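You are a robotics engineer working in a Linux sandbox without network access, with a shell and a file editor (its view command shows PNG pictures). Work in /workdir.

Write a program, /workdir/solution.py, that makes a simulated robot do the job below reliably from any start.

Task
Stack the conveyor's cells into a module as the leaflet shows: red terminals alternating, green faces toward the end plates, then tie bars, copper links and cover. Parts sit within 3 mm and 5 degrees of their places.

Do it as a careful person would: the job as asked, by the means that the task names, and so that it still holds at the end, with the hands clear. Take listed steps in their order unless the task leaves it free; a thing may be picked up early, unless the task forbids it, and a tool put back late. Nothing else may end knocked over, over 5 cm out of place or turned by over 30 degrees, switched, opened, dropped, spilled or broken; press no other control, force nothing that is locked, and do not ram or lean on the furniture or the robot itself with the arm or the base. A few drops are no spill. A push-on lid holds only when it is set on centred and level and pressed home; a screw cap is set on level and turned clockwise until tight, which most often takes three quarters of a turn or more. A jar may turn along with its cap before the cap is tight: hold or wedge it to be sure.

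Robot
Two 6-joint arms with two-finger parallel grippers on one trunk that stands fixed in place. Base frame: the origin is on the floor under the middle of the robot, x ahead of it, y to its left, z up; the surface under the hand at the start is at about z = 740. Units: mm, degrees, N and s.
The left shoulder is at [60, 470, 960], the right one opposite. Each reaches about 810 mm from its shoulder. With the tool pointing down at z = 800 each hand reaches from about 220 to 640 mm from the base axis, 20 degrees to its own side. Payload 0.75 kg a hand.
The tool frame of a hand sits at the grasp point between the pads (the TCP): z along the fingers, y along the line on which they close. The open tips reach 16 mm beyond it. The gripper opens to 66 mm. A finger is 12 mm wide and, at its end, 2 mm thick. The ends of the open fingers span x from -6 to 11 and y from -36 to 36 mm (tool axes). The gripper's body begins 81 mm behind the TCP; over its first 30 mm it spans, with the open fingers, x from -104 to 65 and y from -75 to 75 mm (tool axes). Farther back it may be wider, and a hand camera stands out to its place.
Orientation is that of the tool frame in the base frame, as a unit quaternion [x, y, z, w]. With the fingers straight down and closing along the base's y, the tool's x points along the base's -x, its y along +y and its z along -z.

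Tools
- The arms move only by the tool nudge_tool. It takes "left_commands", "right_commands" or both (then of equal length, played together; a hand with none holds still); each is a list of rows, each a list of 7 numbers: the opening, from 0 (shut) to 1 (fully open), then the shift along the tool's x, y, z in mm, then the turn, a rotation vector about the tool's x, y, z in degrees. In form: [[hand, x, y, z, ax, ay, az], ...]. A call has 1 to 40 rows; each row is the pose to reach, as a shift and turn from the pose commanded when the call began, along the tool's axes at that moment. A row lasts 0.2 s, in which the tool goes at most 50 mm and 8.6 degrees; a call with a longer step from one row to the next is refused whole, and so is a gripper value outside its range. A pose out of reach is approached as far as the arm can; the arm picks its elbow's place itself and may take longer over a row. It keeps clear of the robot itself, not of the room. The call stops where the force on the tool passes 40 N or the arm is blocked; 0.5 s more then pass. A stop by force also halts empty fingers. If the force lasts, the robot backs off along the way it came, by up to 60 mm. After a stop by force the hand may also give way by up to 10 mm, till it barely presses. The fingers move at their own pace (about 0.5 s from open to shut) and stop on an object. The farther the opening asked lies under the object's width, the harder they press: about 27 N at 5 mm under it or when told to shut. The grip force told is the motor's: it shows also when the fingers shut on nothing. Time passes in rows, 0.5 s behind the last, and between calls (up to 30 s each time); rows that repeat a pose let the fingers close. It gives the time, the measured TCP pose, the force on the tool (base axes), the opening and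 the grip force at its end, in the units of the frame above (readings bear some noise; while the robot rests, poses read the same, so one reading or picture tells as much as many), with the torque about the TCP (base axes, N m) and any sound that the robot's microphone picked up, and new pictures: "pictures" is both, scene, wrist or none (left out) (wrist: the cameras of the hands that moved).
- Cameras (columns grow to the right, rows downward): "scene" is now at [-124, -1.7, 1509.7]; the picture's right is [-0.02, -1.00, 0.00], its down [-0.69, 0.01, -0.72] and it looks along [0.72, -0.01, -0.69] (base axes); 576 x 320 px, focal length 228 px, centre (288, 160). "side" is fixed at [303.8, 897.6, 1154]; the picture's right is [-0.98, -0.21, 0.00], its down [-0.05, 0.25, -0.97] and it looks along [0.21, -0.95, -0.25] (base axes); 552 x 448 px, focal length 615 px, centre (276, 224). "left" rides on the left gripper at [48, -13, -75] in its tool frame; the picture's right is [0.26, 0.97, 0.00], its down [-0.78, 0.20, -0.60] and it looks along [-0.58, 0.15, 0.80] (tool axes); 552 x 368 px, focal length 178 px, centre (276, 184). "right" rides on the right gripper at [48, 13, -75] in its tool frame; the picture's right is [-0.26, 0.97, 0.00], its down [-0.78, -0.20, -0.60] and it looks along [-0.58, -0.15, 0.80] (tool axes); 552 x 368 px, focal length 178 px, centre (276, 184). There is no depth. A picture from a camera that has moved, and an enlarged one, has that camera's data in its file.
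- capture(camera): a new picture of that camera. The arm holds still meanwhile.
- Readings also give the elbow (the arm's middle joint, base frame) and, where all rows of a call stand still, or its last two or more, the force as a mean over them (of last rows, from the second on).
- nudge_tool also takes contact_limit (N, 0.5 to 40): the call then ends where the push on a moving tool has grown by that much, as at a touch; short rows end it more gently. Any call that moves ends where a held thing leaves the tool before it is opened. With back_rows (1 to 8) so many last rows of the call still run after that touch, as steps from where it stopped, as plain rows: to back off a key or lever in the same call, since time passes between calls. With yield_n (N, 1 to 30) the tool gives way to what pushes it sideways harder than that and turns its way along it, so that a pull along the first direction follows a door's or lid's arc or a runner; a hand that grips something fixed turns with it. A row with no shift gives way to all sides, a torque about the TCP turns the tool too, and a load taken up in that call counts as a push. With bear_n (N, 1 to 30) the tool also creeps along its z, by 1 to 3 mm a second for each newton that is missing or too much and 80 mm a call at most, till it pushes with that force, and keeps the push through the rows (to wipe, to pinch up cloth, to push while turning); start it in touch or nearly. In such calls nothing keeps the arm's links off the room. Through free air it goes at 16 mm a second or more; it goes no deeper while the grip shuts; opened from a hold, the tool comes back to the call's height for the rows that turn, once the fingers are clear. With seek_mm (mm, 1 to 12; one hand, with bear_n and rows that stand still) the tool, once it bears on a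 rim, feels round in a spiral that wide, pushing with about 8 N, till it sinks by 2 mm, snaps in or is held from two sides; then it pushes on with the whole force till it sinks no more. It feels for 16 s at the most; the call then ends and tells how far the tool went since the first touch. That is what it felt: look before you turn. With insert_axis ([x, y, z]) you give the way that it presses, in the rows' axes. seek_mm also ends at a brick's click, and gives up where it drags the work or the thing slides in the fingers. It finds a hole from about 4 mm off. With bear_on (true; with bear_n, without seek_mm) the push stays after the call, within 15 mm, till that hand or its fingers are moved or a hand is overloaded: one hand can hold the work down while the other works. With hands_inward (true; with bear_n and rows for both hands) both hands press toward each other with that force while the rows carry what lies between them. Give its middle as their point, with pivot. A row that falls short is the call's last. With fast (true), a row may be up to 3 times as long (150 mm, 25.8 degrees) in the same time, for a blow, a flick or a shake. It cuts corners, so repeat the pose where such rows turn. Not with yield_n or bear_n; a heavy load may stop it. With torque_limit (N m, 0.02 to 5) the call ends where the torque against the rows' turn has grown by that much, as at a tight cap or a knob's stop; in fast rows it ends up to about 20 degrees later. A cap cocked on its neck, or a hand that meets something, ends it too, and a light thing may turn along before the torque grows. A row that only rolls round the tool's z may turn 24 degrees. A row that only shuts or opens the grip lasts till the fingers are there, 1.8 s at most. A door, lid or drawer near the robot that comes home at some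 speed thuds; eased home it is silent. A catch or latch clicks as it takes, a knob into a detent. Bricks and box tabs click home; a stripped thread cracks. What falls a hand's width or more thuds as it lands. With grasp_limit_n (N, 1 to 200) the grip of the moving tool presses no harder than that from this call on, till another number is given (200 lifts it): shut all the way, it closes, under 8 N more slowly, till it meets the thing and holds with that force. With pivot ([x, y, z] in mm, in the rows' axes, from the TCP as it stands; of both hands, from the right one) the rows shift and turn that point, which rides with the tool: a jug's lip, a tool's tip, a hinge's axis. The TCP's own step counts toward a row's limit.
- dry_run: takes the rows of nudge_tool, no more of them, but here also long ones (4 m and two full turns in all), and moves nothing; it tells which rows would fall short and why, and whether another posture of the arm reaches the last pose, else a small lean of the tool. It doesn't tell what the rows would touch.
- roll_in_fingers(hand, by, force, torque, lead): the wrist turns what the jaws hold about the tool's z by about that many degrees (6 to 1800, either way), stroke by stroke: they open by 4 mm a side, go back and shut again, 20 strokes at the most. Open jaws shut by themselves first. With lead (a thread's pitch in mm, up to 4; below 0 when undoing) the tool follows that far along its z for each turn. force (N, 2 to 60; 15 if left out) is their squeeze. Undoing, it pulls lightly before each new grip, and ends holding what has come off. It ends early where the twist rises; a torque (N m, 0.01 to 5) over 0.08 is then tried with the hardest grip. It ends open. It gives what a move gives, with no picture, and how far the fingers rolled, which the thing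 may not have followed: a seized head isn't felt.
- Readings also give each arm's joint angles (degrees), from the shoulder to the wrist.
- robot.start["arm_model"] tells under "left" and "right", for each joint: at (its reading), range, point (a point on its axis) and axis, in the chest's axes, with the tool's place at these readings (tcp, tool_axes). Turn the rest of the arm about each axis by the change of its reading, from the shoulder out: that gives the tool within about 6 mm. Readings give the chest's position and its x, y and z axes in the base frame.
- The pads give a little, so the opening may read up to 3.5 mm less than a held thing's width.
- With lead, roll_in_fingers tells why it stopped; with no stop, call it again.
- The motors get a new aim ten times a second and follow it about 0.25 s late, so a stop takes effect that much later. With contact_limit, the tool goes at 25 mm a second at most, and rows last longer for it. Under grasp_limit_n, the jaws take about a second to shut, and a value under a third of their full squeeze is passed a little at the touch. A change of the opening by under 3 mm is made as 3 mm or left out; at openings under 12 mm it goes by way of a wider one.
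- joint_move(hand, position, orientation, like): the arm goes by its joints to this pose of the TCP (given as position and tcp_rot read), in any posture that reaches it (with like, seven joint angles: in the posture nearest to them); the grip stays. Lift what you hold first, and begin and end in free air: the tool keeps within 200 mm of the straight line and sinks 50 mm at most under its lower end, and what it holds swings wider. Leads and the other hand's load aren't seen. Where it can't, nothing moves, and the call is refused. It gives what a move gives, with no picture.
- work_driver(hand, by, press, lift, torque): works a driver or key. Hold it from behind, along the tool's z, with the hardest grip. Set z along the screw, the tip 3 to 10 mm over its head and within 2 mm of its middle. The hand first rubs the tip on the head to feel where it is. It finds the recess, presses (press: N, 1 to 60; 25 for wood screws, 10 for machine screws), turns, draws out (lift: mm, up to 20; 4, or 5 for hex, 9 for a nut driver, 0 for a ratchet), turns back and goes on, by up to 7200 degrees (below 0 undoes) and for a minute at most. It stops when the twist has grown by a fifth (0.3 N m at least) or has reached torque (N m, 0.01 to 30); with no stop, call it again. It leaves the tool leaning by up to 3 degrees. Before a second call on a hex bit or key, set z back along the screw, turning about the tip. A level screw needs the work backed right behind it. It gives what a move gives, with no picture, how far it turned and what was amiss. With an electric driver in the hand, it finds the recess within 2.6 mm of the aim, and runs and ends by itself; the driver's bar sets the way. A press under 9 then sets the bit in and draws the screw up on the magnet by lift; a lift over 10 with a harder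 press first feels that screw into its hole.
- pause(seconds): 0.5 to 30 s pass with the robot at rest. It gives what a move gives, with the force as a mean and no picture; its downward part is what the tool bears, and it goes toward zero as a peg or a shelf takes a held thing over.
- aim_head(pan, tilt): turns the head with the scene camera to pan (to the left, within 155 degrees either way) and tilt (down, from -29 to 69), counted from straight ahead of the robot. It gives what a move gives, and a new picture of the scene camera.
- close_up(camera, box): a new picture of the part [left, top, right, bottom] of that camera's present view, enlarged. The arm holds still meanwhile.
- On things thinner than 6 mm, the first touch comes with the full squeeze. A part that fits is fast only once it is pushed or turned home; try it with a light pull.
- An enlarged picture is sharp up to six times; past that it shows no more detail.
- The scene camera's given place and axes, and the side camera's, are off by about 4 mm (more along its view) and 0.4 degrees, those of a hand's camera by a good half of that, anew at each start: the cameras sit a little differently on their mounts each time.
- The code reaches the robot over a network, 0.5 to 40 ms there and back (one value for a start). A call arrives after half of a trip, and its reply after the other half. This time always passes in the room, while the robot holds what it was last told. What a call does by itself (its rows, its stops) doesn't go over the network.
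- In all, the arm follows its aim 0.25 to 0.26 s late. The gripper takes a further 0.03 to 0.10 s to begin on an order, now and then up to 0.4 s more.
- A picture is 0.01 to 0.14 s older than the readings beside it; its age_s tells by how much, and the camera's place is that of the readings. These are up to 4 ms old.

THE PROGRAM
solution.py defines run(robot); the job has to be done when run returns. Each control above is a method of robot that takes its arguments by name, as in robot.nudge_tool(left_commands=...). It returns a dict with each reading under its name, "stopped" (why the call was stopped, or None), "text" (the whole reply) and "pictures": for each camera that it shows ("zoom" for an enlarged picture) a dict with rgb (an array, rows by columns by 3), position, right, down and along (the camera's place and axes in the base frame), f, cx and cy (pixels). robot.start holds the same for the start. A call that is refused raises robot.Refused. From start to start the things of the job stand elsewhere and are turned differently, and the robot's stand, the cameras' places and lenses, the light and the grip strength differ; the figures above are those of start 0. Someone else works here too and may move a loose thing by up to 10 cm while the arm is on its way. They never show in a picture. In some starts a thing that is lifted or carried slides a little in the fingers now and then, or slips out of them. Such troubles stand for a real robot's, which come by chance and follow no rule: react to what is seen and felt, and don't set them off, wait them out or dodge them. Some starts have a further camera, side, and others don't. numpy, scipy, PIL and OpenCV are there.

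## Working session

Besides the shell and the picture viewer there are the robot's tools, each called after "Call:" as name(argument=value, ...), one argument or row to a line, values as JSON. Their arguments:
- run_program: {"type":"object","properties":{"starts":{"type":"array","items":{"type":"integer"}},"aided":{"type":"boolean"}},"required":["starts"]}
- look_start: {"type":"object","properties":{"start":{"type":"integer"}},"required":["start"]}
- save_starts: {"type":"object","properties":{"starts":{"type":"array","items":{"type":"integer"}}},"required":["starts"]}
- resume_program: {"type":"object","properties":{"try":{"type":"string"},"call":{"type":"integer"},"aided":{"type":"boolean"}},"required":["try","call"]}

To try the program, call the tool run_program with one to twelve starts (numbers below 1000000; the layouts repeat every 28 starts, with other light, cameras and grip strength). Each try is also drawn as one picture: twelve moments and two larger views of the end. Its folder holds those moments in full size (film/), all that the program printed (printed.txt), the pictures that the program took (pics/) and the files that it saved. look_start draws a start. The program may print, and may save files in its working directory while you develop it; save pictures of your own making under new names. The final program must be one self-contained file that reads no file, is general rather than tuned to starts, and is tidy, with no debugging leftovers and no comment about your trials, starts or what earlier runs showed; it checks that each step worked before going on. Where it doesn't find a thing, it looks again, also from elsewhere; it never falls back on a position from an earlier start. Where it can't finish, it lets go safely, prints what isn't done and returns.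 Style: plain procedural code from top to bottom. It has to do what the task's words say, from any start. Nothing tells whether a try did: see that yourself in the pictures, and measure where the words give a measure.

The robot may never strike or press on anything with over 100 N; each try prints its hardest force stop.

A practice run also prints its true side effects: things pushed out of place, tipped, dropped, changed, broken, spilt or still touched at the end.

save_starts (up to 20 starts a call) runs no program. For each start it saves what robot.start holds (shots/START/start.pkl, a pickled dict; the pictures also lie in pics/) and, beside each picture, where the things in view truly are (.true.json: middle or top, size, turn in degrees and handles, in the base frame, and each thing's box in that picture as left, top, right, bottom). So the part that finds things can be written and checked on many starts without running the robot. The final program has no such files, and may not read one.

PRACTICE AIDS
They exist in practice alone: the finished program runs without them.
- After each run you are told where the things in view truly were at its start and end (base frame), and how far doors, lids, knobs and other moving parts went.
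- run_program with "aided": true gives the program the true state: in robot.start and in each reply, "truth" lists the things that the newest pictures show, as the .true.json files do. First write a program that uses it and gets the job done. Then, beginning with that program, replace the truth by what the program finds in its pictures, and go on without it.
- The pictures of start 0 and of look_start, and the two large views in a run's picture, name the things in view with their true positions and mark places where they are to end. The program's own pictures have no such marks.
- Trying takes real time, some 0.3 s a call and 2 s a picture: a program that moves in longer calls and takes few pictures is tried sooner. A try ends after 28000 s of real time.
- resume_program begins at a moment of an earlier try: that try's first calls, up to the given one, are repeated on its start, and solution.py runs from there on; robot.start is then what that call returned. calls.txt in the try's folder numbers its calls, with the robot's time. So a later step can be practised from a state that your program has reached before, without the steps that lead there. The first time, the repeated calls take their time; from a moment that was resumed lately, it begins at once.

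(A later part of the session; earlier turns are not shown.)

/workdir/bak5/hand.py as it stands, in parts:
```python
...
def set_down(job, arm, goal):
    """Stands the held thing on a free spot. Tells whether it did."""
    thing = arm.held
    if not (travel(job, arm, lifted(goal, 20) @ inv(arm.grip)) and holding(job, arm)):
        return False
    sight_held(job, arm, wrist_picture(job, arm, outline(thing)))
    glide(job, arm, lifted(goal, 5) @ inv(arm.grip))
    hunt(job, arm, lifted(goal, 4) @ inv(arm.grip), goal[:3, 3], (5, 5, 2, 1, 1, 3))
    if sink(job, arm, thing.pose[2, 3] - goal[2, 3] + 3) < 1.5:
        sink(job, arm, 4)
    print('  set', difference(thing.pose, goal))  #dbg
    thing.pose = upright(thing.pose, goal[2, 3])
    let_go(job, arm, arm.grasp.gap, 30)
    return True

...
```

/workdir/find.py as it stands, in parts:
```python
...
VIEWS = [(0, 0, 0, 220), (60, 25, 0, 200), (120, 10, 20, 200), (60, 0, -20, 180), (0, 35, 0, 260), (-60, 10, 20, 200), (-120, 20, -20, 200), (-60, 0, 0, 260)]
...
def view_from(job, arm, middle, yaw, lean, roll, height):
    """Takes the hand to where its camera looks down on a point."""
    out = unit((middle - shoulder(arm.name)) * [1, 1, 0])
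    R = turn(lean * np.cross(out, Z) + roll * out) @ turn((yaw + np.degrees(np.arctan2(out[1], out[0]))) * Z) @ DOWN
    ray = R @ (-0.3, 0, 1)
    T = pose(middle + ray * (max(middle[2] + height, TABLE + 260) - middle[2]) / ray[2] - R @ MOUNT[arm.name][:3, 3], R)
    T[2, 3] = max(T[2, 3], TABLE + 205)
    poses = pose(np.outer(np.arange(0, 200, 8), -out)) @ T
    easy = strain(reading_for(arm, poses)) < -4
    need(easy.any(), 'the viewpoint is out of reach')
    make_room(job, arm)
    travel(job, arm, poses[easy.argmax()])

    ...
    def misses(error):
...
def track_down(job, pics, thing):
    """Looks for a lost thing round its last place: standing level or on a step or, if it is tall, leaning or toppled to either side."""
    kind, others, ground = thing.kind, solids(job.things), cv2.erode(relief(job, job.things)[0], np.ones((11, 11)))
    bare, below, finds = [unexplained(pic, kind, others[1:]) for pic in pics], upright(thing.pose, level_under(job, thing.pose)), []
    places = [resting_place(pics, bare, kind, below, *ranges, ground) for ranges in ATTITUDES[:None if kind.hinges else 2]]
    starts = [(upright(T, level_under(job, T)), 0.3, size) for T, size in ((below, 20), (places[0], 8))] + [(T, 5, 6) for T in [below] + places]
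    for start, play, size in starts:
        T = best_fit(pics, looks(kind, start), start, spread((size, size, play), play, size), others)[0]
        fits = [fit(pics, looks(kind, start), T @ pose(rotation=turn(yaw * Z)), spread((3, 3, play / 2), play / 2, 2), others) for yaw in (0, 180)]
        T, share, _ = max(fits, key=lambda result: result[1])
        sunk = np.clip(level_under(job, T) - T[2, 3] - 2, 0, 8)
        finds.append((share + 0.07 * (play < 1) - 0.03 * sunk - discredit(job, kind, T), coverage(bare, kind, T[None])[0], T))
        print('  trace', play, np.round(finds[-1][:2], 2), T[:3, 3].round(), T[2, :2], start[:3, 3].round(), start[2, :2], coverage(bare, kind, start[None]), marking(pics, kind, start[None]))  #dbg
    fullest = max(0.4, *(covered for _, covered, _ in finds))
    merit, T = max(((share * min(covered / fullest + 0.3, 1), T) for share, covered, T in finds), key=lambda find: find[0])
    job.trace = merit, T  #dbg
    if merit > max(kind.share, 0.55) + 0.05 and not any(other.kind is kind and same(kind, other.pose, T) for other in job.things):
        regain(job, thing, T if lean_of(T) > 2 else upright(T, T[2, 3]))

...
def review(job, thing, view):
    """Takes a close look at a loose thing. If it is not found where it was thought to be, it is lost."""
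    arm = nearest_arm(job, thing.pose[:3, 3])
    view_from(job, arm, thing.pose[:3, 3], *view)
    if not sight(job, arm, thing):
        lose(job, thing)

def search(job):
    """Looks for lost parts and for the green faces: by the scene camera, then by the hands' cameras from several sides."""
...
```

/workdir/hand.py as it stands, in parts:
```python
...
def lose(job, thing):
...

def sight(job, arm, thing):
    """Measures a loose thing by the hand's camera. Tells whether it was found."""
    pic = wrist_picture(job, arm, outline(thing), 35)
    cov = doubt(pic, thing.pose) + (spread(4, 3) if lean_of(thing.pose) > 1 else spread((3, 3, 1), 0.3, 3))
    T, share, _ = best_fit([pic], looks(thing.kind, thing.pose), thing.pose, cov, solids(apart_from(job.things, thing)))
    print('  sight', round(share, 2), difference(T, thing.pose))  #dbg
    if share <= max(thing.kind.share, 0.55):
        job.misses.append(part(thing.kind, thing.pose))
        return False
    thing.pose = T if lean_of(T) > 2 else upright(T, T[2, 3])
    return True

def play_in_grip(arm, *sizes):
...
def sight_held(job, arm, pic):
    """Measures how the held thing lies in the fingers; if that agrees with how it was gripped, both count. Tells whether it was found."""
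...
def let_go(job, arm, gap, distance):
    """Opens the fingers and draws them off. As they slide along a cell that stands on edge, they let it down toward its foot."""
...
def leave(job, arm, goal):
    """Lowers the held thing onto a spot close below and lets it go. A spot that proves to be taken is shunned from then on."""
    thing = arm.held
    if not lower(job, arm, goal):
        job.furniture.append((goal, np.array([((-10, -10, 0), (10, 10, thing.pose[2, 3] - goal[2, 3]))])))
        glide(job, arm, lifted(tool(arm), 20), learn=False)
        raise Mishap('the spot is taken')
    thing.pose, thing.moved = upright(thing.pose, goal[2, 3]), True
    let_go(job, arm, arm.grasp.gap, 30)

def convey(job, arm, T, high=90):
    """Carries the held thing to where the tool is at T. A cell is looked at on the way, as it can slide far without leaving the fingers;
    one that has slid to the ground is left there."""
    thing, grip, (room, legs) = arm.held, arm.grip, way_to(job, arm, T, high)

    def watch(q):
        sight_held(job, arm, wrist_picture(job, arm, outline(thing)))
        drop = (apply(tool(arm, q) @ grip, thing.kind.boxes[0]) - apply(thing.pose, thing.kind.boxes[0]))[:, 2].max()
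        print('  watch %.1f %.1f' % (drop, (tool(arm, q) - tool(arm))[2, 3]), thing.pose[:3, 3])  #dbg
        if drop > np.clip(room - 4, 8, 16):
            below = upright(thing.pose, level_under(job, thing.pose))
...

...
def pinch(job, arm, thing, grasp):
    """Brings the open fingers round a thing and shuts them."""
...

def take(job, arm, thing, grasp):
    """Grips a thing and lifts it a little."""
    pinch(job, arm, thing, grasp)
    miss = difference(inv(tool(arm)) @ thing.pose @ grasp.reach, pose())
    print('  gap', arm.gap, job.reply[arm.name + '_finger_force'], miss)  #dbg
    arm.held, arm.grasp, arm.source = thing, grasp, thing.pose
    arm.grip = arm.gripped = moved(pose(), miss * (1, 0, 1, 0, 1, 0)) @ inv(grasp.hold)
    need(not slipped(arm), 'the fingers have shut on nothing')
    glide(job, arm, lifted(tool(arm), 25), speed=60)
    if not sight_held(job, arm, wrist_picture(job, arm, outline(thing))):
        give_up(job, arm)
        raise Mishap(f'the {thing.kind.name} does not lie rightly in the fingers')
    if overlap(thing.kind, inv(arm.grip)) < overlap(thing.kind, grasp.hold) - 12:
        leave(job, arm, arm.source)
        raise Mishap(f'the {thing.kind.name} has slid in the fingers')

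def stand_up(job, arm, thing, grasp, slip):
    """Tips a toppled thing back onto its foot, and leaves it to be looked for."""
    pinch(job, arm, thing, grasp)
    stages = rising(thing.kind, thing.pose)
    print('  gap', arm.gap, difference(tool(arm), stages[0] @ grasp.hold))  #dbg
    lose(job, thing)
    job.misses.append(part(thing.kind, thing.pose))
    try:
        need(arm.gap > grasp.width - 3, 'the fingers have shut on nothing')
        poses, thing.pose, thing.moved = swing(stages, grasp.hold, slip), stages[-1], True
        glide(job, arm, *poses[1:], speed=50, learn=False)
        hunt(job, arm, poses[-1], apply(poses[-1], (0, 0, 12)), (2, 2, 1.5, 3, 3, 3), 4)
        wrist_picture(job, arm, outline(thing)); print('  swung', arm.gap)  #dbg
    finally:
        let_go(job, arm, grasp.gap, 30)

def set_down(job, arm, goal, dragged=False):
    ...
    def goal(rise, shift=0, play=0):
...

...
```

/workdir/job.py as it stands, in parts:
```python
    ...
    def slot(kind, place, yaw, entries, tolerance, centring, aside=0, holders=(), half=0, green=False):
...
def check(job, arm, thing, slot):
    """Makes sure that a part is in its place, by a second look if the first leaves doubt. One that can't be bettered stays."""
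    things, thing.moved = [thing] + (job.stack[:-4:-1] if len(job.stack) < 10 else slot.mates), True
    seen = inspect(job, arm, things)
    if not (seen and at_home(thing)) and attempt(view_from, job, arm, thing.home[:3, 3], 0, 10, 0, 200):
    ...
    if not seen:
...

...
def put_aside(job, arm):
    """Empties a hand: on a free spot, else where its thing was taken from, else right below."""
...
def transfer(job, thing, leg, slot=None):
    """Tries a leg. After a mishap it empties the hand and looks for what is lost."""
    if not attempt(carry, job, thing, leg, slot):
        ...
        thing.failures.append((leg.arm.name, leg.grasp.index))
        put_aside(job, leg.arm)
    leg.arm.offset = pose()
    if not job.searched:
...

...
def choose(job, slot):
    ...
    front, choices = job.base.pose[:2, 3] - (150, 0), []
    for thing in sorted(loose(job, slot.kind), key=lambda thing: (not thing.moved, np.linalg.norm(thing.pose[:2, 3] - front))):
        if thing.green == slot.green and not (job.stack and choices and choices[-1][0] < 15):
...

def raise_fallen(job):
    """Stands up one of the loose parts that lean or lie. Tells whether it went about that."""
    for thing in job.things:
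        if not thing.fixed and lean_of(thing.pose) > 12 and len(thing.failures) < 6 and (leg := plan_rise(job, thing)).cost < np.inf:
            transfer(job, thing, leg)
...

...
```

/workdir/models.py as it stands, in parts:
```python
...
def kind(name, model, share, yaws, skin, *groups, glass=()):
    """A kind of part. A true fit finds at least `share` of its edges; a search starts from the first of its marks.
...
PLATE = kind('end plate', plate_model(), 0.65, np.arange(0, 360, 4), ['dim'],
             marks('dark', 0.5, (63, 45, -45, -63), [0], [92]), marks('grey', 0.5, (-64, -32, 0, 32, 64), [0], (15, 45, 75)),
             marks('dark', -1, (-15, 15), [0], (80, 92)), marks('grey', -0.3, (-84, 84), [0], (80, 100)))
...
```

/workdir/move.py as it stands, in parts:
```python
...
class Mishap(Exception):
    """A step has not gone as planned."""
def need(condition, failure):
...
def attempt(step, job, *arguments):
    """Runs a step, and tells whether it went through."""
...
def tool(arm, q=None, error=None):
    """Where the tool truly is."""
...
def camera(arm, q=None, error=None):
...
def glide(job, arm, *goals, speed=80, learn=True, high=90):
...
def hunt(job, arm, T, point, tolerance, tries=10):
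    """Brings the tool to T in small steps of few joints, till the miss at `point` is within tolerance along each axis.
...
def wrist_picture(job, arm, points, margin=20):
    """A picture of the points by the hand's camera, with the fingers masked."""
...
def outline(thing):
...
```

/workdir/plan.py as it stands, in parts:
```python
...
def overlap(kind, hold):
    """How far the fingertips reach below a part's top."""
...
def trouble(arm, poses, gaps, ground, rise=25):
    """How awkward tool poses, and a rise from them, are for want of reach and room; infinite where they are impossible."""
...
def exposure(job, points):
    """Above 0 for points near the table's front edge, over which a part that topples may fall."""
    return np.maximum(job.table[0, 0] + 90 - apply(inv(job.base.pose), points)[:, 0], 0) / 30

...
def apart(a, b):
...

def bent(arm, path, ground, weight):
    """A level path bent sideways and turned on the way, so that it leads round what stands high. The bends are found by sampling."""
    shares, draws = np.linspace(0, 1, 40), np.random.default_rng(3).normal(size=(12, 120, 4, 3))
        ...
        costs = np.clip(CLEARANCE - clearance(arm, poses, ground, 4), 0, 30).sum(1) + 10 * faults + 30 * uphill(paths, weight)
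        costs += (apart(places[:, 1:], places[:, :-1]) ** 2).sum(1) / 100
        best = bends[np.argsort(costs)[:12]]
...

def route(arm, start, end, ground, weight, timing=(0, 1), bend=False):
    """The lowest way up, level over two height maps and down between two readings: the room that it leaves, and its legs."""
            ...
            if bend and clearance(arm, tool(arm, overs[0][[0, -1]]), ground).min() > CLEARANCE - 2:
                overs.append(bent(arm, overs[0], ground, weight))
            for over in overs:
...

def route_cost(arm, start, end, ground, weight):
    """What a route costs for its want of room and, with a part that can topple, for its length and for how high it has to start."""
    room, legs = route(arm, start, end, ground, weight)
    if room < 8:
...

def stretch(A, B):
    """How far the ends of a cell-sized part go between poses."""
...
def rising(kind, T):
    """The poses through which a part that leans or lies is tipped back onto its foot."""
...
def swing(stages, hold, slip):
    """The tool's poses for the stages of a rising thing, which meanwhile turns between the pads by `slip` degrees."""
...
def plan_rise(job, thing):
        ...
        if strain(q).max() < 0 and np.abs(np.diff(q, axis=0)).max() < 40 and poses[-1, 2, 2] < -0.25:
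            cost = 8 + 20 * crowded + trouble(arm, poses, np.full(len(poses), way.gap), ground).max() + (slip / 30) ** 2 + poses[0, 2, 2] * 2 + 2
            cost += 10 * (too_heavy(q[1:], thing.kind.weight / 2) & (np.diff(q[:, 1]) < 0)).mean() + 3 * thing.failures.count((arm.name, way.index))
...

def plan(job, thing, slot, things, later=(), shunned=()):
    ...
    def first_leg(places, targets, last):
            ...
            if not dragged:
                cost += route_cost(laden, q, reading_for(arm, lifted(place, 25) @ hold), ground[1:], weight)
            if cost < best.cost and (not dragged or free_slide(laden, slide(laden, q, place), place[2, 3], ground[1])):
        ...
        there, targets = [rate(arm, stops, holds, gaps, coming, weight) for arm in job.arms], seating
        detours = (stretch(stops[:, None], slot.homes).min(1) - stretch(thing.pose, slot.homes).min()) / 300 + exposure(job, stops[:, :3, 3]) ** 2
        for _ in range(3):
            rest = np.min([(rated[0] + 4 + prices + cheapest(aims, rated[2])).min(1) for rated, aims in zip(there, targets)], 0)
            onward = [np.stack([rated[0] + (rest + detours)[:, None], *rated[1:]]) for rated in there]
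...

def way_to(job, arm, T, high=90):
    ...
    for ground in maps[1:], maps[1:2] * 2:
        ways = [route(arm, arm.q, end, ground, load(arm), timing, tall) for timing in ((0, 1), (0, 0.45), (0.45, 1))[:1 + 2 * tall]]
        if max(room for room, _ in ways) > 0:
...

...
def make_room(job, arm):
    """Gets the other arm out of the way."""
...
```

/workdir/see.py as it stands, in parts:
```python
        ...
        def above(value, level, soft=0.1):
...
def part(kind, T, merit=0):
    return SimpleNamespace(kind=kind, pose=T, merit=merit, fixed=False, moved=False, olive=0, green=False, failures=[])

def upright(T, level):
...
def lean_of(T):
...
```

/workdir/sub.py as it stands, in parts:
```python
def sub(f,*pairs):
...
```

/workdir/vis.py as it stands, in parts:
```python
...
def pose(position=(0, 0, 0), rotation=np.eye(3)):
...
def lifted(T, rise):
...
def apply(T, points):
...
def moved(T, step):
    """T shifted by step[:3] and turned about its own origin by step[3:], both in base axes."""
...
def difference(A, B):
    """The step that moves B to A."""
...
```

View /workdir/tmp/m.png

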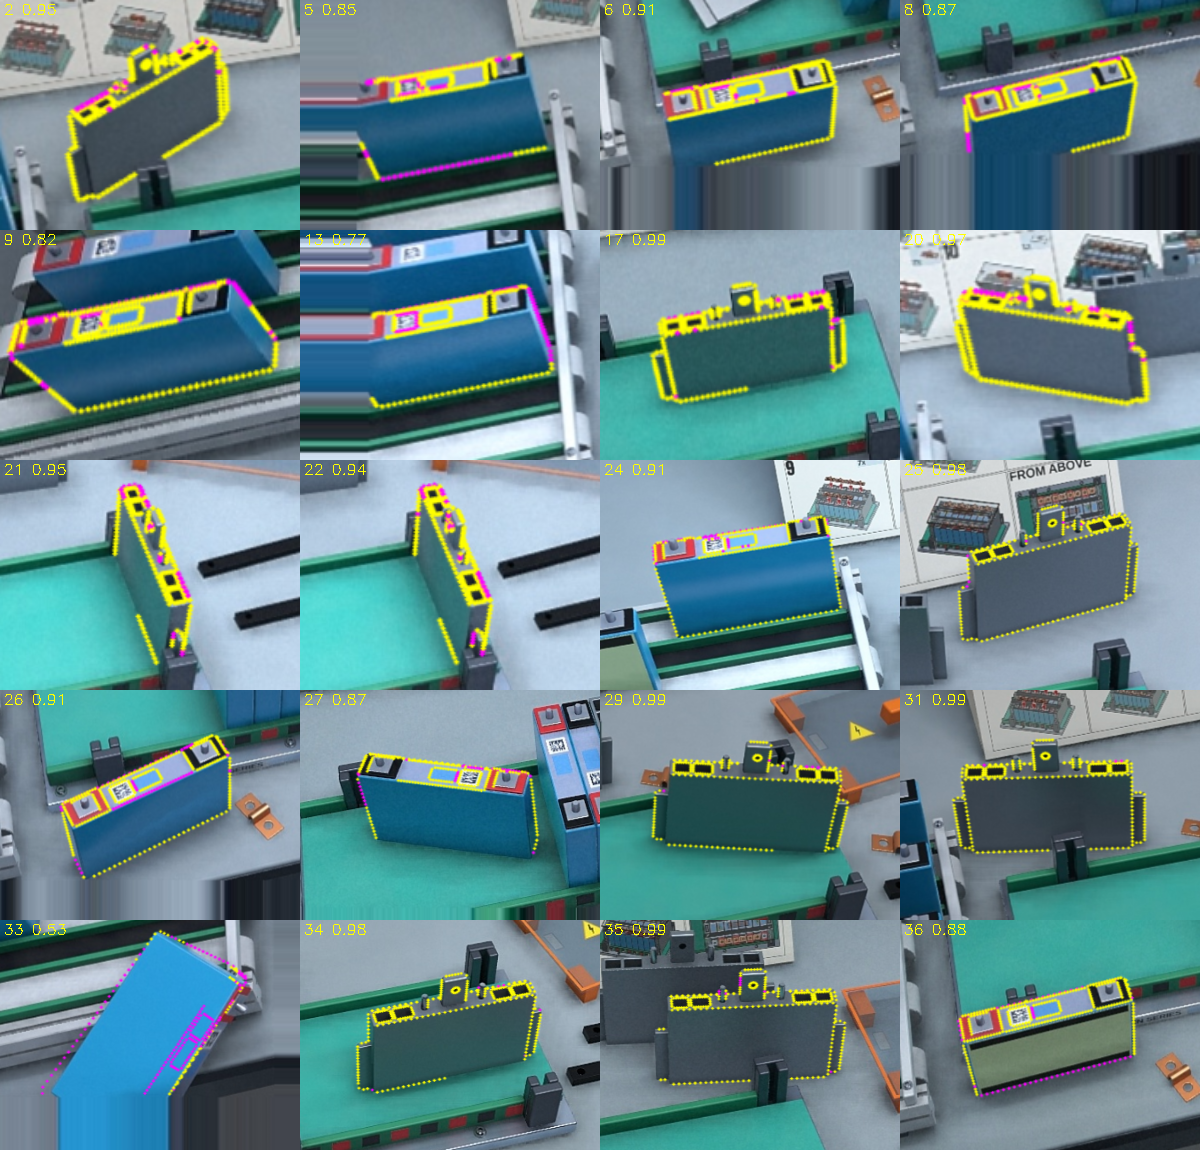

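```bash
cd /workdir && cat a49.py; grep -A12 "^33 " tmp/cA.txt | cut -c1-200; grep -n -A3 -B12 "LOST cell" runs/039_start119/out.txt | cut -c1-200 | head -90
```

```text
"""track_down on tmp/cases: a49.py out k[:w] ..."""
from offline import *
import find as F, sys
ims=[]
for arg in sys.argv[2:]:
    k,w=(arg+':').split(':')[:2]
    run,n,T,pics,wrist=pickle.load(open('tmp/cases/%s.pkl'%k,'rb')); kind=KINDS[n]
    if w: pics=[wrist[int(w)]]
    job=load_job('runs/'+run,'end'); job.misses=[]
    if not hasattr(job,'conveyor'): job.conveyor=job.furniture[-1][1][0]
    thing=part(kind,T,1); job.lost=[thing]; job.stack=job.stack[:sum(np.abs((U-job.base.pose)[:2,3]).max()<120 and U[2,3]>760 and U[2,3]<770 and abs(U[0,3]-job.base.pose[0,3])<5 for n,U in pics[0]['things'])]
    job.things=[job.base]+[part(KINDS[n],U) for n,U in pics[0]['things'][1:]]; others=solids(job.things)
    t=time.time(); print(arg,run,kind.name,T[:3,3]); F.track_down(job,pics,thing); merit,T=job.trace; print('   => %.2f'%merit,T[:3,3].round(),T[2,:2],'%.1fs'%(time.time()-t))
    c=apply(T,(0,0,50)); p=max(pics,key=lambda p:p['f']*(np.abs(project(p,c)-np.array(p['rgb'].shape[1::-1])/2)<np.array(p['rgb'].shape[1::-1])/2.3).all())
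    im=overlay(p,kind,T,others,im=p['rgb'].copy()); size=np.array((300,230))*p['f']/np.linalg.norm(c-p['pose'][:3,3])/1.1
    im=cv2.resize(cv2.getRectSubPix(im,tuple(int(x) for x in size),tuple(float(x) for x in project(p,c))),(300,230))
    ims.append((im,'%s %.2f'%(arg,merit)))
pickle.dump(ims,open('tmp/%s.pkl'%sys.argv[1],'wb'))
33 039_start119 cell [356.55 306.32 804.77]
  trace 0.3 [ 0.46 -0.13] [401. 327. 790.] [0.   0.01] [357. 306. 790.] [0. 0.] [-0.43] [0.]
  trace 0.3 [ 0.37 -0.21] [222. 163. 740.] [ 0. -0.] [259. 199. 740.] [0. 0.] [0.4] [0.]
  trace 5 [ 0.29 -0.44] [355. 312. 795.] [-0.25 -0.15] [357. 306. 790.] [0. 0.] [-0.43] [0.]
  trace 5 [0.35 0.6 ] [246. 189. 797.] [ 0.19 -0.23] [259. 199. 798.] [0. 0.] [0.52] [0.]
  trace 5 [0.28 0.58] [263. 178. 796.] [ 0.69 -0.03] [261. 170. 792.] [0.7 0. ] [0.59] [0.02]
  trace 5 [0.37 0.71] [233. 172. 796.] [ 0.13 -0.52] [253. 180. 796.] [ 0.16 -0.41] [0.78] [0.]
  trace 5 [0.34 0.6 ] [257. 183. 795.] [ 0.34 -0.2 ] [258. 191. 793.] [0.21 0.14] [0.42] [0.03]
  trace 5 [0.46 0.69] [283. 237. 818.] [0.11 0.99] [273. 236. 813.] [-0.23 -0.97] [0.66] [0.07]
  trace 5 [0.53 0.63] [277. 226. 816.] [0.19 0.96] [300. 225. 821.] [0.23 0.96] [0.73] [0.42]
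   => 0.53 [277. 226. 816.] [0.19 0.96] 12.6s
35 039_start136 end plate [ 593.43 -249.43  768.33]
  trace 0.3 [0.99 0.55] [ 589. -252.  740.] [-0.  0.] [ 593. -249.  740.] [0. 0.] [0.52] [0.04]
378-  held 0.79 [ 0.21 -0.12  0.1   0.11 -0.33 -0.48] [0.38 0.35 0.13 0.23 0.25 0.11] 1 26.2
379-  watch -1.2 -0.8 [302.7  299.77 823.82]
380-  held 0.82 [ 0.29 -0.13  0.11  0.11 -0.27 -0.46] [0.33 0.4  0.13 0.25 0.22 0.12] 1 26.2
381-  watch 0.1 0.7 [296.82 282.22 825.41]
382-  held 0.84 [ 0.2  -0.18  0.13  0.14 -0.33 -0.45] [0.28 0.45 0.14 0.28 0.19 0.13] 1 26.2
383-  watch -0.3 0.3 [291.35 257.16 834.45]
384-  held not seen 0.28 26.9
385-  watch -2.6 -2.0 [296.76 238.63 836.88]
386-   >> 408 nudge_tool stopped in row 2 (left hand): the held thing left the tool; the commanded pose is now the measured one
387-STOP [308.69 215.98 897.27] [ 44.04  17.69 100.16   2.15  79.14  33.8 ] 0.0
388-carry: the part has slipped out of the fingers
389-FAILED
390:LOST cell [305.73 225.99 838.85]
391-  travel left 103.0 [[11.0, 89.0, 95.0], [11.0, 89.0, 95.0], [-10.0, 97.0, 91.0], [-10.0, 97.0, 91.0]] 
392-  trace 0.3 [0.47 0.18] [247. 236. 790.] 0 [306. 226. 790.] 0 [-0.]
393-  trace 0.3 [0.23 0.17] [276. 256. 740.] 0 [272. 234. 740.] 0 [-0.]
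--
492-  trace 5 [0.52 0.19] [350. 298. 811.] 82 [368. 304. 811.] 85 [0.35]
493-  trace 5 [0.56 0.18] [357. 306. 805.] 90 [371. 305. 811.] 90 [0.31]
494-FOUND cell [356.55 306.32 804.77] 90 [ 50.82  80.33 -34.08  56.57 -64.73 -56.83]
495-PLAN RISE l c9 h-84 slip 30 cell [356.55 306.32 804.77]
496-  travel left 42.0 [[27.0, 71.0, 81.0], [27.0, 71.0, 81.0], [-6.0, 133.0, 45.0], [-3.0, 135.0, 40.0]] 
497-   >> 442 nudge_tool stopped in row 38 (left hand): the force on the tool passed its limit at 49 N (the readings are from after the stop); the commanded pose is now the measured one
498-STOP [253.67 217.09 907.48] [ 60.68  -8.12 132.45 -19.54  42.85 -98.04] 19.9
499-carry: stopped in row 38 (left hand): the force on the tool passed its limit at 49 N (the readings are from after the stop); the commanded pose is now the measured one
500-FAILED
501-PLAN RISE l c10 h-63 slip 45 cell [356.55 306.32 804.77]
502-  travel left 35.0 [[-14.0, 128.0, 52.0], [-14.0, 128.0, 52.0], [-6.0, 133.0, 45.0], [-3.0, 135.0, 40.0]] 
503-  sight 0.43 [ 4.08 -1.48  3.38  4.94  1.28 -5.99]
504:LOST cell [356.55 306.32 804.77]
505-carry: the cell is no longer there
506-FAILED
507-  travel left 71.0 [[-11.0, 131.0, 47.0], [-11.0, 131.0, 47.0], [-10.0, 97.0, 91.0], [-10.0, 97.0, 91.0]] 
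```

```bash
cd /workdir; for f in runs/03[4-9]_start*/out.txt; do echo "$f: $(grep -E "slipped out|hangs too low|has slid|RISE|FOUND" $f | sed -e 's/carry: the part has slipped out of the fingers/SLIP/; s/carry: the cell hangs too low/low/; s/carry: the \(.*\) has slid in the fingers/slid-\1/; s/^PLAN RISE.*/RISE/; s/^FOUND \([a-z ]*\) \[.*\] \([0-9]*\) \[.*/\1(\2)/' | tr '\n' ' ' | cut -c1-260)"; done
```

```text
runs/034_start46/out.txt: copper link(0) 
runs/034_start49/out.txt: SLIP cell(0) SLIP cell(99) 
runs/034_start54/out.txt: copper link(0) 
runs/034_start60/out.txt: copper link(0) 
runs/034_start64/out.txt: 
runs/034_start68/out.txt: SLIP cell(0) SLIP 
runs/034_start69/out.txt: SLIP end plate(0) SLIP cell(93) 
runs/034_start75/out.txt: cell(90) copper link(0) 
runs/035_start69/out.txt: 
runs/036_start49/out.txt: SLIP end plate(0) SLIP end plate(0) SLIP end plate(0) slid-cell 
runs/036_start51/out.txt: slid-cell 
runs/036_start68/out.txt: 
runs/036_start69/out.txt: SLIP end plate(0) 
runs/037_start69/out.txt: cell(72) RISE 
runs/038_start12/out.txt: low cell(90) RISE cell(92) RISE cell(0) SLIP cell(0) slid-cell low 
runs/038_start13/out.txt: 
runs/038_start36/out.txt: SLIP tie bar(0) 
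runs/038_start39/out.txt: slid-cell 
runs/038_start49/out.txt: SLIP end plate(0) SLIP tie bar(10) 
runs/038_start51/out.txt: SLIP end plate(0) slid-cell SLIP cell(0) slid-cell 
runs/038_start68/out.txt: slid-cell slid-cell SLIP tie bar(0) 
runs/038_start69/out.txt: SLIP cell(0) 
runs/039_start112/out.txt: slid-cell slid-cell 
runs/039_start114/out.txt: copper link(0) cover(0) 
runs/039_start115/out.txt: copper link(0) slid-cell slid-cell SLIP cell(90) RISE cell(91) RISE cell(6) slid-cell 
runs/039_start117/out.txt: SLIP end plate(0) SLIP SLIP end plate(91) copper link(0) SLIP end plate(0) 
runs/039_start118/out.txt: copper link(0) 
runs/039_start119/out.txt: SLIP cell(90) RISE RISE 
runs/039_start121/out.txt: SLIP end plate(0) slid-end plate 
runs/039_start127/out.txt: cover(0) 
runs/039_start129/out.txt: copper link(0) 
runs/039_start132/out.txt: copper link(0) slid-end plate low low 
runs/039_start134/out.txt: low 
runs/039_start136/out.txt: SLIP end plate(0) SLIP cell(0) 
```

```bash
cd /workdir
cat > e1.py <<'E'
from sub import sub
sub('see.py', ("fixed=False, moved=False, olive=0, green=False, failures=[])", "fixed=False, olive=0, green=False, stops=[], failures=[])"))
sub('plan.py',
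 ("def bent(arm, path, ground, weight):\n    \"\"\"A level path bent sideways and turned on the way, so that it leads round what stands high. The bends are found by sampling.\"\"\"",
  "def bent(job, arm, path, ground, weight):\n    \"\"\"A level path bent sideways and turned on the way, so that it leads round what stands high and keeps off the table's edge.\n    The bends are found by sampling.\"\"\""),
 ("costs += (apart(places[:, 1:], places[:, :-1]) ** 2).sum(1) / 100",
  "costs += (apart(places[:, 1:], places[:, :-1]) ** 2).sum(1) / 100 + (exposure(job, (poses @ arm.grip)[..., :3, 3]) ** 2).sum(1) / 2"),
 ("apply(inv(job.base.pose), points)[:, 0], 0) / 30", "apply(inv(job.base.pose), points)[..., 0], 0) / 30"),
 ("def route(arm, start,", "def route(job, arm, start,"),
 ("overs.append(bent(arm,", "overs.append(bent(job, arm,"),
 ("def route_cost(arm, start,", "def route_cost(job, arm, start,"),
 ("room, legs = route(arm, start,", "room, legs = route(job, arm, start,"),
 ("route_cost(laden, q,", "route_cost(job, laden, q,"),
 ("ways = [route(arm, arm.q,", "ways = [route(job, arm, arm.q,"),
 ("trouble(arm, poses, np.full(len(poses), way.gap), ground).max()", "trouble(arm, lifted(poses, 3), np.full(len(poses), way.gap), ground).max()"),
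 ("exposure(job, stops[:, :3, 3]) ** 2\n", "exposure(job, stops[:, :3, 3]) ** 2\n        detours += sum(1.5 + 6 * (stretch(stops, former) < 60) for former in thing.stops)\n"),
)
sub('hand.py',
 ('''    """Measures a loose thing by the hand's camera. Tells whether it was found."""''', '''    """Measures a loose thing by the hand's camera. If it is not where it was thought to be, it is lost."""'''),
 ('''        job.misses.append(part(thing.kind, thing.pose))
        return False
    thing.pose = T if lean_of(T) > 2 else upright(T, T[2, 3])
    return True
''', '''        job.misses.append(part(thing.kind, thing.pose))
        lose(job, thing)
        raise Mishap(f'the {thing.kind.name} is no longer there')
    thing.pose = T if lean_of(T) > 2 else upright(T, T[2, 3])
'''),
 ('''    if not sight(job, arm, thing):
        lose(job, thing)
        raise Mishap(f'the {thing.kind.name} is no longer there')
''', '''    sight(job, arm, thing)
'''),
 ("thing.pose, thing.moved = upright(thing.pose, goal[2, 3]), True\n", "thing.pose = upright(thing.pose, goal[2, 3])\n    thing.stops.append(thing.pose)\n"),
 ("    one that has slid to the ground is left there.", "    one that has slid to the ground, or swung out of sight, is left there."),
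 ('''        sight_held(job, arm, wrist_picture(job, arm, outline(thing)))
        drop =''', '''        if not sight_held(job, arm, wrist_picture(job, arm, outline(thing))):
            lose(job, thing)
            let_go(job, arm, arm.grasp.gap, 30)
            raise Mishap(f'the {thing.kind.name} has swung round in the fingers')
        drop ='''),
 ('''def take(job, arm, thing, grasp):
    """Grips a thing and lifts it a little."""
    pinch(job, arm, thing, grasp)
    miss = difference(inv(tool(arm)) @ thing.pose @ grasp.reach, pose())
    print('  gap', arm.gap, job.reply[arm.name + '_finger_force'], miss)  #dbg
    arm.held, arm.grasp, arm.source = thing, grasp, thing.pose
    arm.grip = arm.gripped = moved(pose(), miss * (1, 0, 1, 0, 1, 0)) @ inv(grasp.hold)
''', '''def lift(job, arm, thing, grasp, grip):
    """Lifts a pinched thing a little, which should lie at `grip` in the tool's frame."""
    arm.held, arm.grasp, arm.source, arm.grip, arm.gripped = thing, grasp, thing.pose, grip, grip
'''),
 ("< overlap(thing.kind, grasp.hold) - 12:", "< overlap(thing.kind, inv(grip)) - 12:"),
 ('''def stand_up(job, arm, thing, grasp, slip):
    """Tips a toppled thing back onto its foot, and leaves it to be looked for."""
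    pinch(job, arm, thing, grasp)
    stages = rising(thing.kind, thing.pose)
    print('  gap', arm.gap, difference(tool(arm), stages[0] @ grasp.hold))  #dbg
    lose(job, thing)
    job.misses.append(part(thing.kind, thing.pose))
    try:
        need(arm.gap > grasp.width - 3, 'the fingers have shut on nothing')
        poses, thing.pose, thing.moved = swing(stages, grasp.hold, slip), stages[-1], True
        glide(job, arm, *poses[1:], speed=50, learn=False)
        hunt(job, arm, poses[-1], apply(poses[-1], (0, 0, 12)), (2, 2, 1.5, 3, 3, 3), 4)
        wrist_picture(job, arm, outline(thing)); print('  swung', arm.gap)  #dbg
    finally:
        let_go(job, arm, grasp.gap, 30)
''', '''def take(job, arm, thing, grasp):
    pinch(job, arm, thing, grasp)
    miss = difference(inv(tool(arm)) @ thing.pose @ grasp.reach, pose())
    print('  gap', arm.gap, job.reply[arm.name + '_finger_force'], miss)  #dbg
    lift(job, arm, thing, grasp, moved(pose(), miss * (1, 0, 1, 0, 1, 0)) @ inv(grasp.hold))

def tip_up(job, arm, thing, grasp, slip):
    need(arm.gap > grasp.width - 3, 'the fingers have shut on nothing')
    stages = rising(thing.kind, thing.pose)
    poses, thing.pose = swing(stages, grasp.hold, slip), stages[-1]
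    glide(job, arm, *poses[1:], speed=50, learn=False)
    hunt(job, arm, poses[-1], apply(poses[-1], (0, 0, 12)), (2, 2, 1.5, 3, 3, 3), 4)
    wrist_picture(job, arm, outline(thing)); print('  swung', arm.gap)  #dbg

def stand_up(job, arm, thing, grasp, slip):
    """Tips a toppled thing back onto its foot. A plate is then lifted by its lug; a cell is left to be looked for."""
    pinch(job, arm, thing, grasp)
    print('  gap', arm.gap, difference(tool(arm), thing.pose @ grasp.hold))  #dbg
    job.misses.append(part(thing.kind, thing.pose))
    if attempt(tip_up, job, arm, thing, grasp, slip) and thing.kind is PLATE:
        lift(job, arm, thing, grasp, inv(tool(arm)) @ thing.pose)
    else:
        lose(job, thing)
        let_go(job, arm, grasp.gap, 30)
'''),
)
sub('find.py',
 ('''    """Takes a close look at a loose thing. If it is not found where it was thought to be, it is lost."""''', '''    """Takes a close look at a loose thing from above."""'''),
 ('''    if not sight(job, arm, thing):
        lose(job, thing)
''', '''    sight(job, arm, thing)
'''),
 ("for T in [below] + places]", "for T in [below, thing.pose] + places]"),
)
sub('job.py',
 ("    things, thing.moved = [thing] + (job.stack[:-4:-1] if len(job.stack) < 10 else slot.mates), True\n", "    things = [thing] + (job.stack[:-4:-1] if len(job.stack) < 10 else slot.mates)\n    thing.stops.append(thing.home)\n"),
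 ("    make_room(job, arm)\n    if leg.grasp.index < 0:", "    if lean_of(thing.pose) > 12:\n        review(job, thing, VIEWS[len(thing.failures) % 3])\n    make_room(job, arm)\n    if leg.grasp.index < 0:"),
 ('''    """Tries a leg. After a mishap it empties the hand and looks for what is lost."""''', '''    """Tries a leg; then it empties the hand and looks for what is lost."""'''),
 ("        put_aside(job, leg.arm)\n    leg.arm.offset", "    put_aside(job, leg.arm)\n    leg.arm.offset"),
 ("(not thing.moved,", "(not thing.stops,"),
 ('''lean or lie. Tells whether it went about that."""
    for thing in job.things:
        if not thing.fixed and lean_of(thing.pose) > 12 and''', '''lean or lie on their side. Tells whether it went about that."""
    for thing in job.things:
        if not thing.fixed and abs(thing.pose[2, 1]) > 0.2 and'''),
)
E
python3 e1.py; grep -n "moved\b" *.py | grep -v "moved(" | grep -E "^(see|plan|hand|find|job|move)\.py"; cat harness.py | head -60; cat offline.py | head -50
```

```text
job.py:108:    If they only bar a later leg of the only way, the thing makes the first. Tells whether anything was moved."""
import sys, pickle, traceback, base64, zlib, io, time
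np.set_printoptions(suppress=True, linewidth=200, precision=2)
KINDS = {k.name: k for k in (BASE, CELL, PLATE, BAR, LINK, COVER)}
LOG, PICS, MARKS, JOBS = [], [], {}, []
class Counted:
    def __init__(s, robot, calls): s.r, s.calls, s.Refused, s.start, s.time, s.wall, s.t0 = robot, calls, robot.Refused, robot.start, 0, {}, time.time()
    def __getattr__(s, name):
        def call(**kw):
            s.calls += 1
            t0 = time.time()
            reply = getattr(s.r, name)(**kw)
            s.wall[name] = s.wall.get(name, 0) + time.time() - t0
            s.time = reply.get('time_s', s.time)
            extra = [l for l in reply.get('text', '').splitlines() if not l.startswith(('time_s', 'left_', 'right_', 'chest', 'head pan', 'left joints', 'right joints', 'stops so'))]
            if extra and 'time_s' in reply: print('   >>', s.calls, name, ' | '.join(extra)[:400])
            return reply
        return call
class Pk(pickle.Pickler):
    def persistent_id(s, o):
        if isinstance(o, Counted): return 'robot'
        if isinstance(o, SimpleNamespace) and KINDS.get(getattr(o, 'name', None)) is o: return o.name
        if isinstance(o, np.ndarray) and o.ndim == 3 and o.size > 50000: return 'none'
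class Unpk(pickle.Unpickler):
    def persistent_load(s, i): return ROBOT if i == 'robot' else KINDS.get(i)
def mark(job, label):
    b = io.BytesIO(); Pk(b).dump(job)
    while label in MARKS: label += "'"
    MARKS[label] = (ROBOT.calls, b.getvalue()); JOBS[:] = [job]
    print('== %s call %d t %.0f wall %.0f cpu %.0f' % (label, ROBOT.calls, ROBOT.time, time.time() - ROBOT.t0, time.process_time()), {k: round(v) for k, v in ROBOT.wall.items()})
def keep(tag, pic, **more):
    PICS.append(dict(tag=tag, call=ROBOT.calls, **{k: v for k, v in pic.items() if k not in ('smooth', 'maps', 'rgb', 'mask')}, **more,
                     png=cv2.imencode('.jpg', pic['rgb'], [1, 95])[1], maskpng=cv2.imencode('.png', pic['mask'].astype(np.uint8))[1] if 'mask' in pic else None))
real_run = run
def one_thread():
    import ctypes, os
    print('env', {k: v for k, v in os.environ.items() if 'THREAD' in k}, cv2.getNumThreads(), os.cpu_count())
        lib = ctypes.CDLL(path)
        for name in ('scipy_openblas_set_num_threads64_', 'scipy_openblas_set_num_threads'):
            if hasattr(lib, name): print(name, getattr(lib, name.replace('set', 'get'))()); getattr(lib, name)(1)
    cv2.setNumThreads(1)
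def run(robot):
    global ROBOT
    ROBOT = Counted(robot, RESUME[0] if RESUME else 0)
    out, sys.stdout = sys.stdout, open('out.txt', 'w', buffering=1)
    try:
        try: one_thread()
        except Exception as e: print(e)
        if RESUME: go_on(Unpk(io.BytesIO(zlib.decompress(base64.b64decode(RESUME[1])))).load())
        else: real_run(ROBOT)
    except Exception:
        traceback.print_exc(file=sys.stdout); out.write('EXC ' + traceback.format_exc().splitlines()[-1][:150] + '\n')
    finally:
        if JOBS: mark(JOBS[0], 'end')
        sys.stdout.close(); sys.stdout = out
        pickle.dump(MARKS, open('marks.pkl', 'wb')); pickle.dump((LOG, PICS), open('log.pkl', 'wb'))
"""offline helpers: job from a run's mark"""
import builtins, pickle, io, time
builtins.LOG=[]; builtins.keep=lambda *a,**k:None; builtins.mark=lambda *a:None
from job import *
from dev import load_run, overlay, save, mont
np.set_printoptions(suppress=True,linewidth=200,precision=2)
KINDS={k.name:k for k in (BASE,CELL,PLATE,BAR,LINK,COVER)}
class Unpk(pickle.Unpickler):
    def persistent_load(s,i): return KINDS.get(i)
def load_job(run,label): return Unpk(io.BytesIO(pickle.load(open(run+'/marks.pkl','rb'))[label][1])).load()
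def show(run,calls,cols=3,sc=0.75,over=True,kinds=None):
    LOG,P=load_run(run); ims=[]
    for p in P:
        if p['call'] in calls:
            im=p['rgb'].copy(); th=[(KINDS[n],T) for n,T in p['things']]
            if over:
                for k,T in th:
                    if kinds is None or k.name in kinds: im=overlay(p,k,T,[(U,j.boxes) for j,U in th if U is not T],im=im)
            ims.append((im,'%s %d'%(p['tag'],p['call'])))
    save('tmp/m.png',mont([i[0] for i in ims],cols,[i[1] for i in ims],sc))
def calls(run): return [(p['tag'][0],p['call']) for p in pickle.load(open(run+'/log.pkl','rb'))[1]]
```

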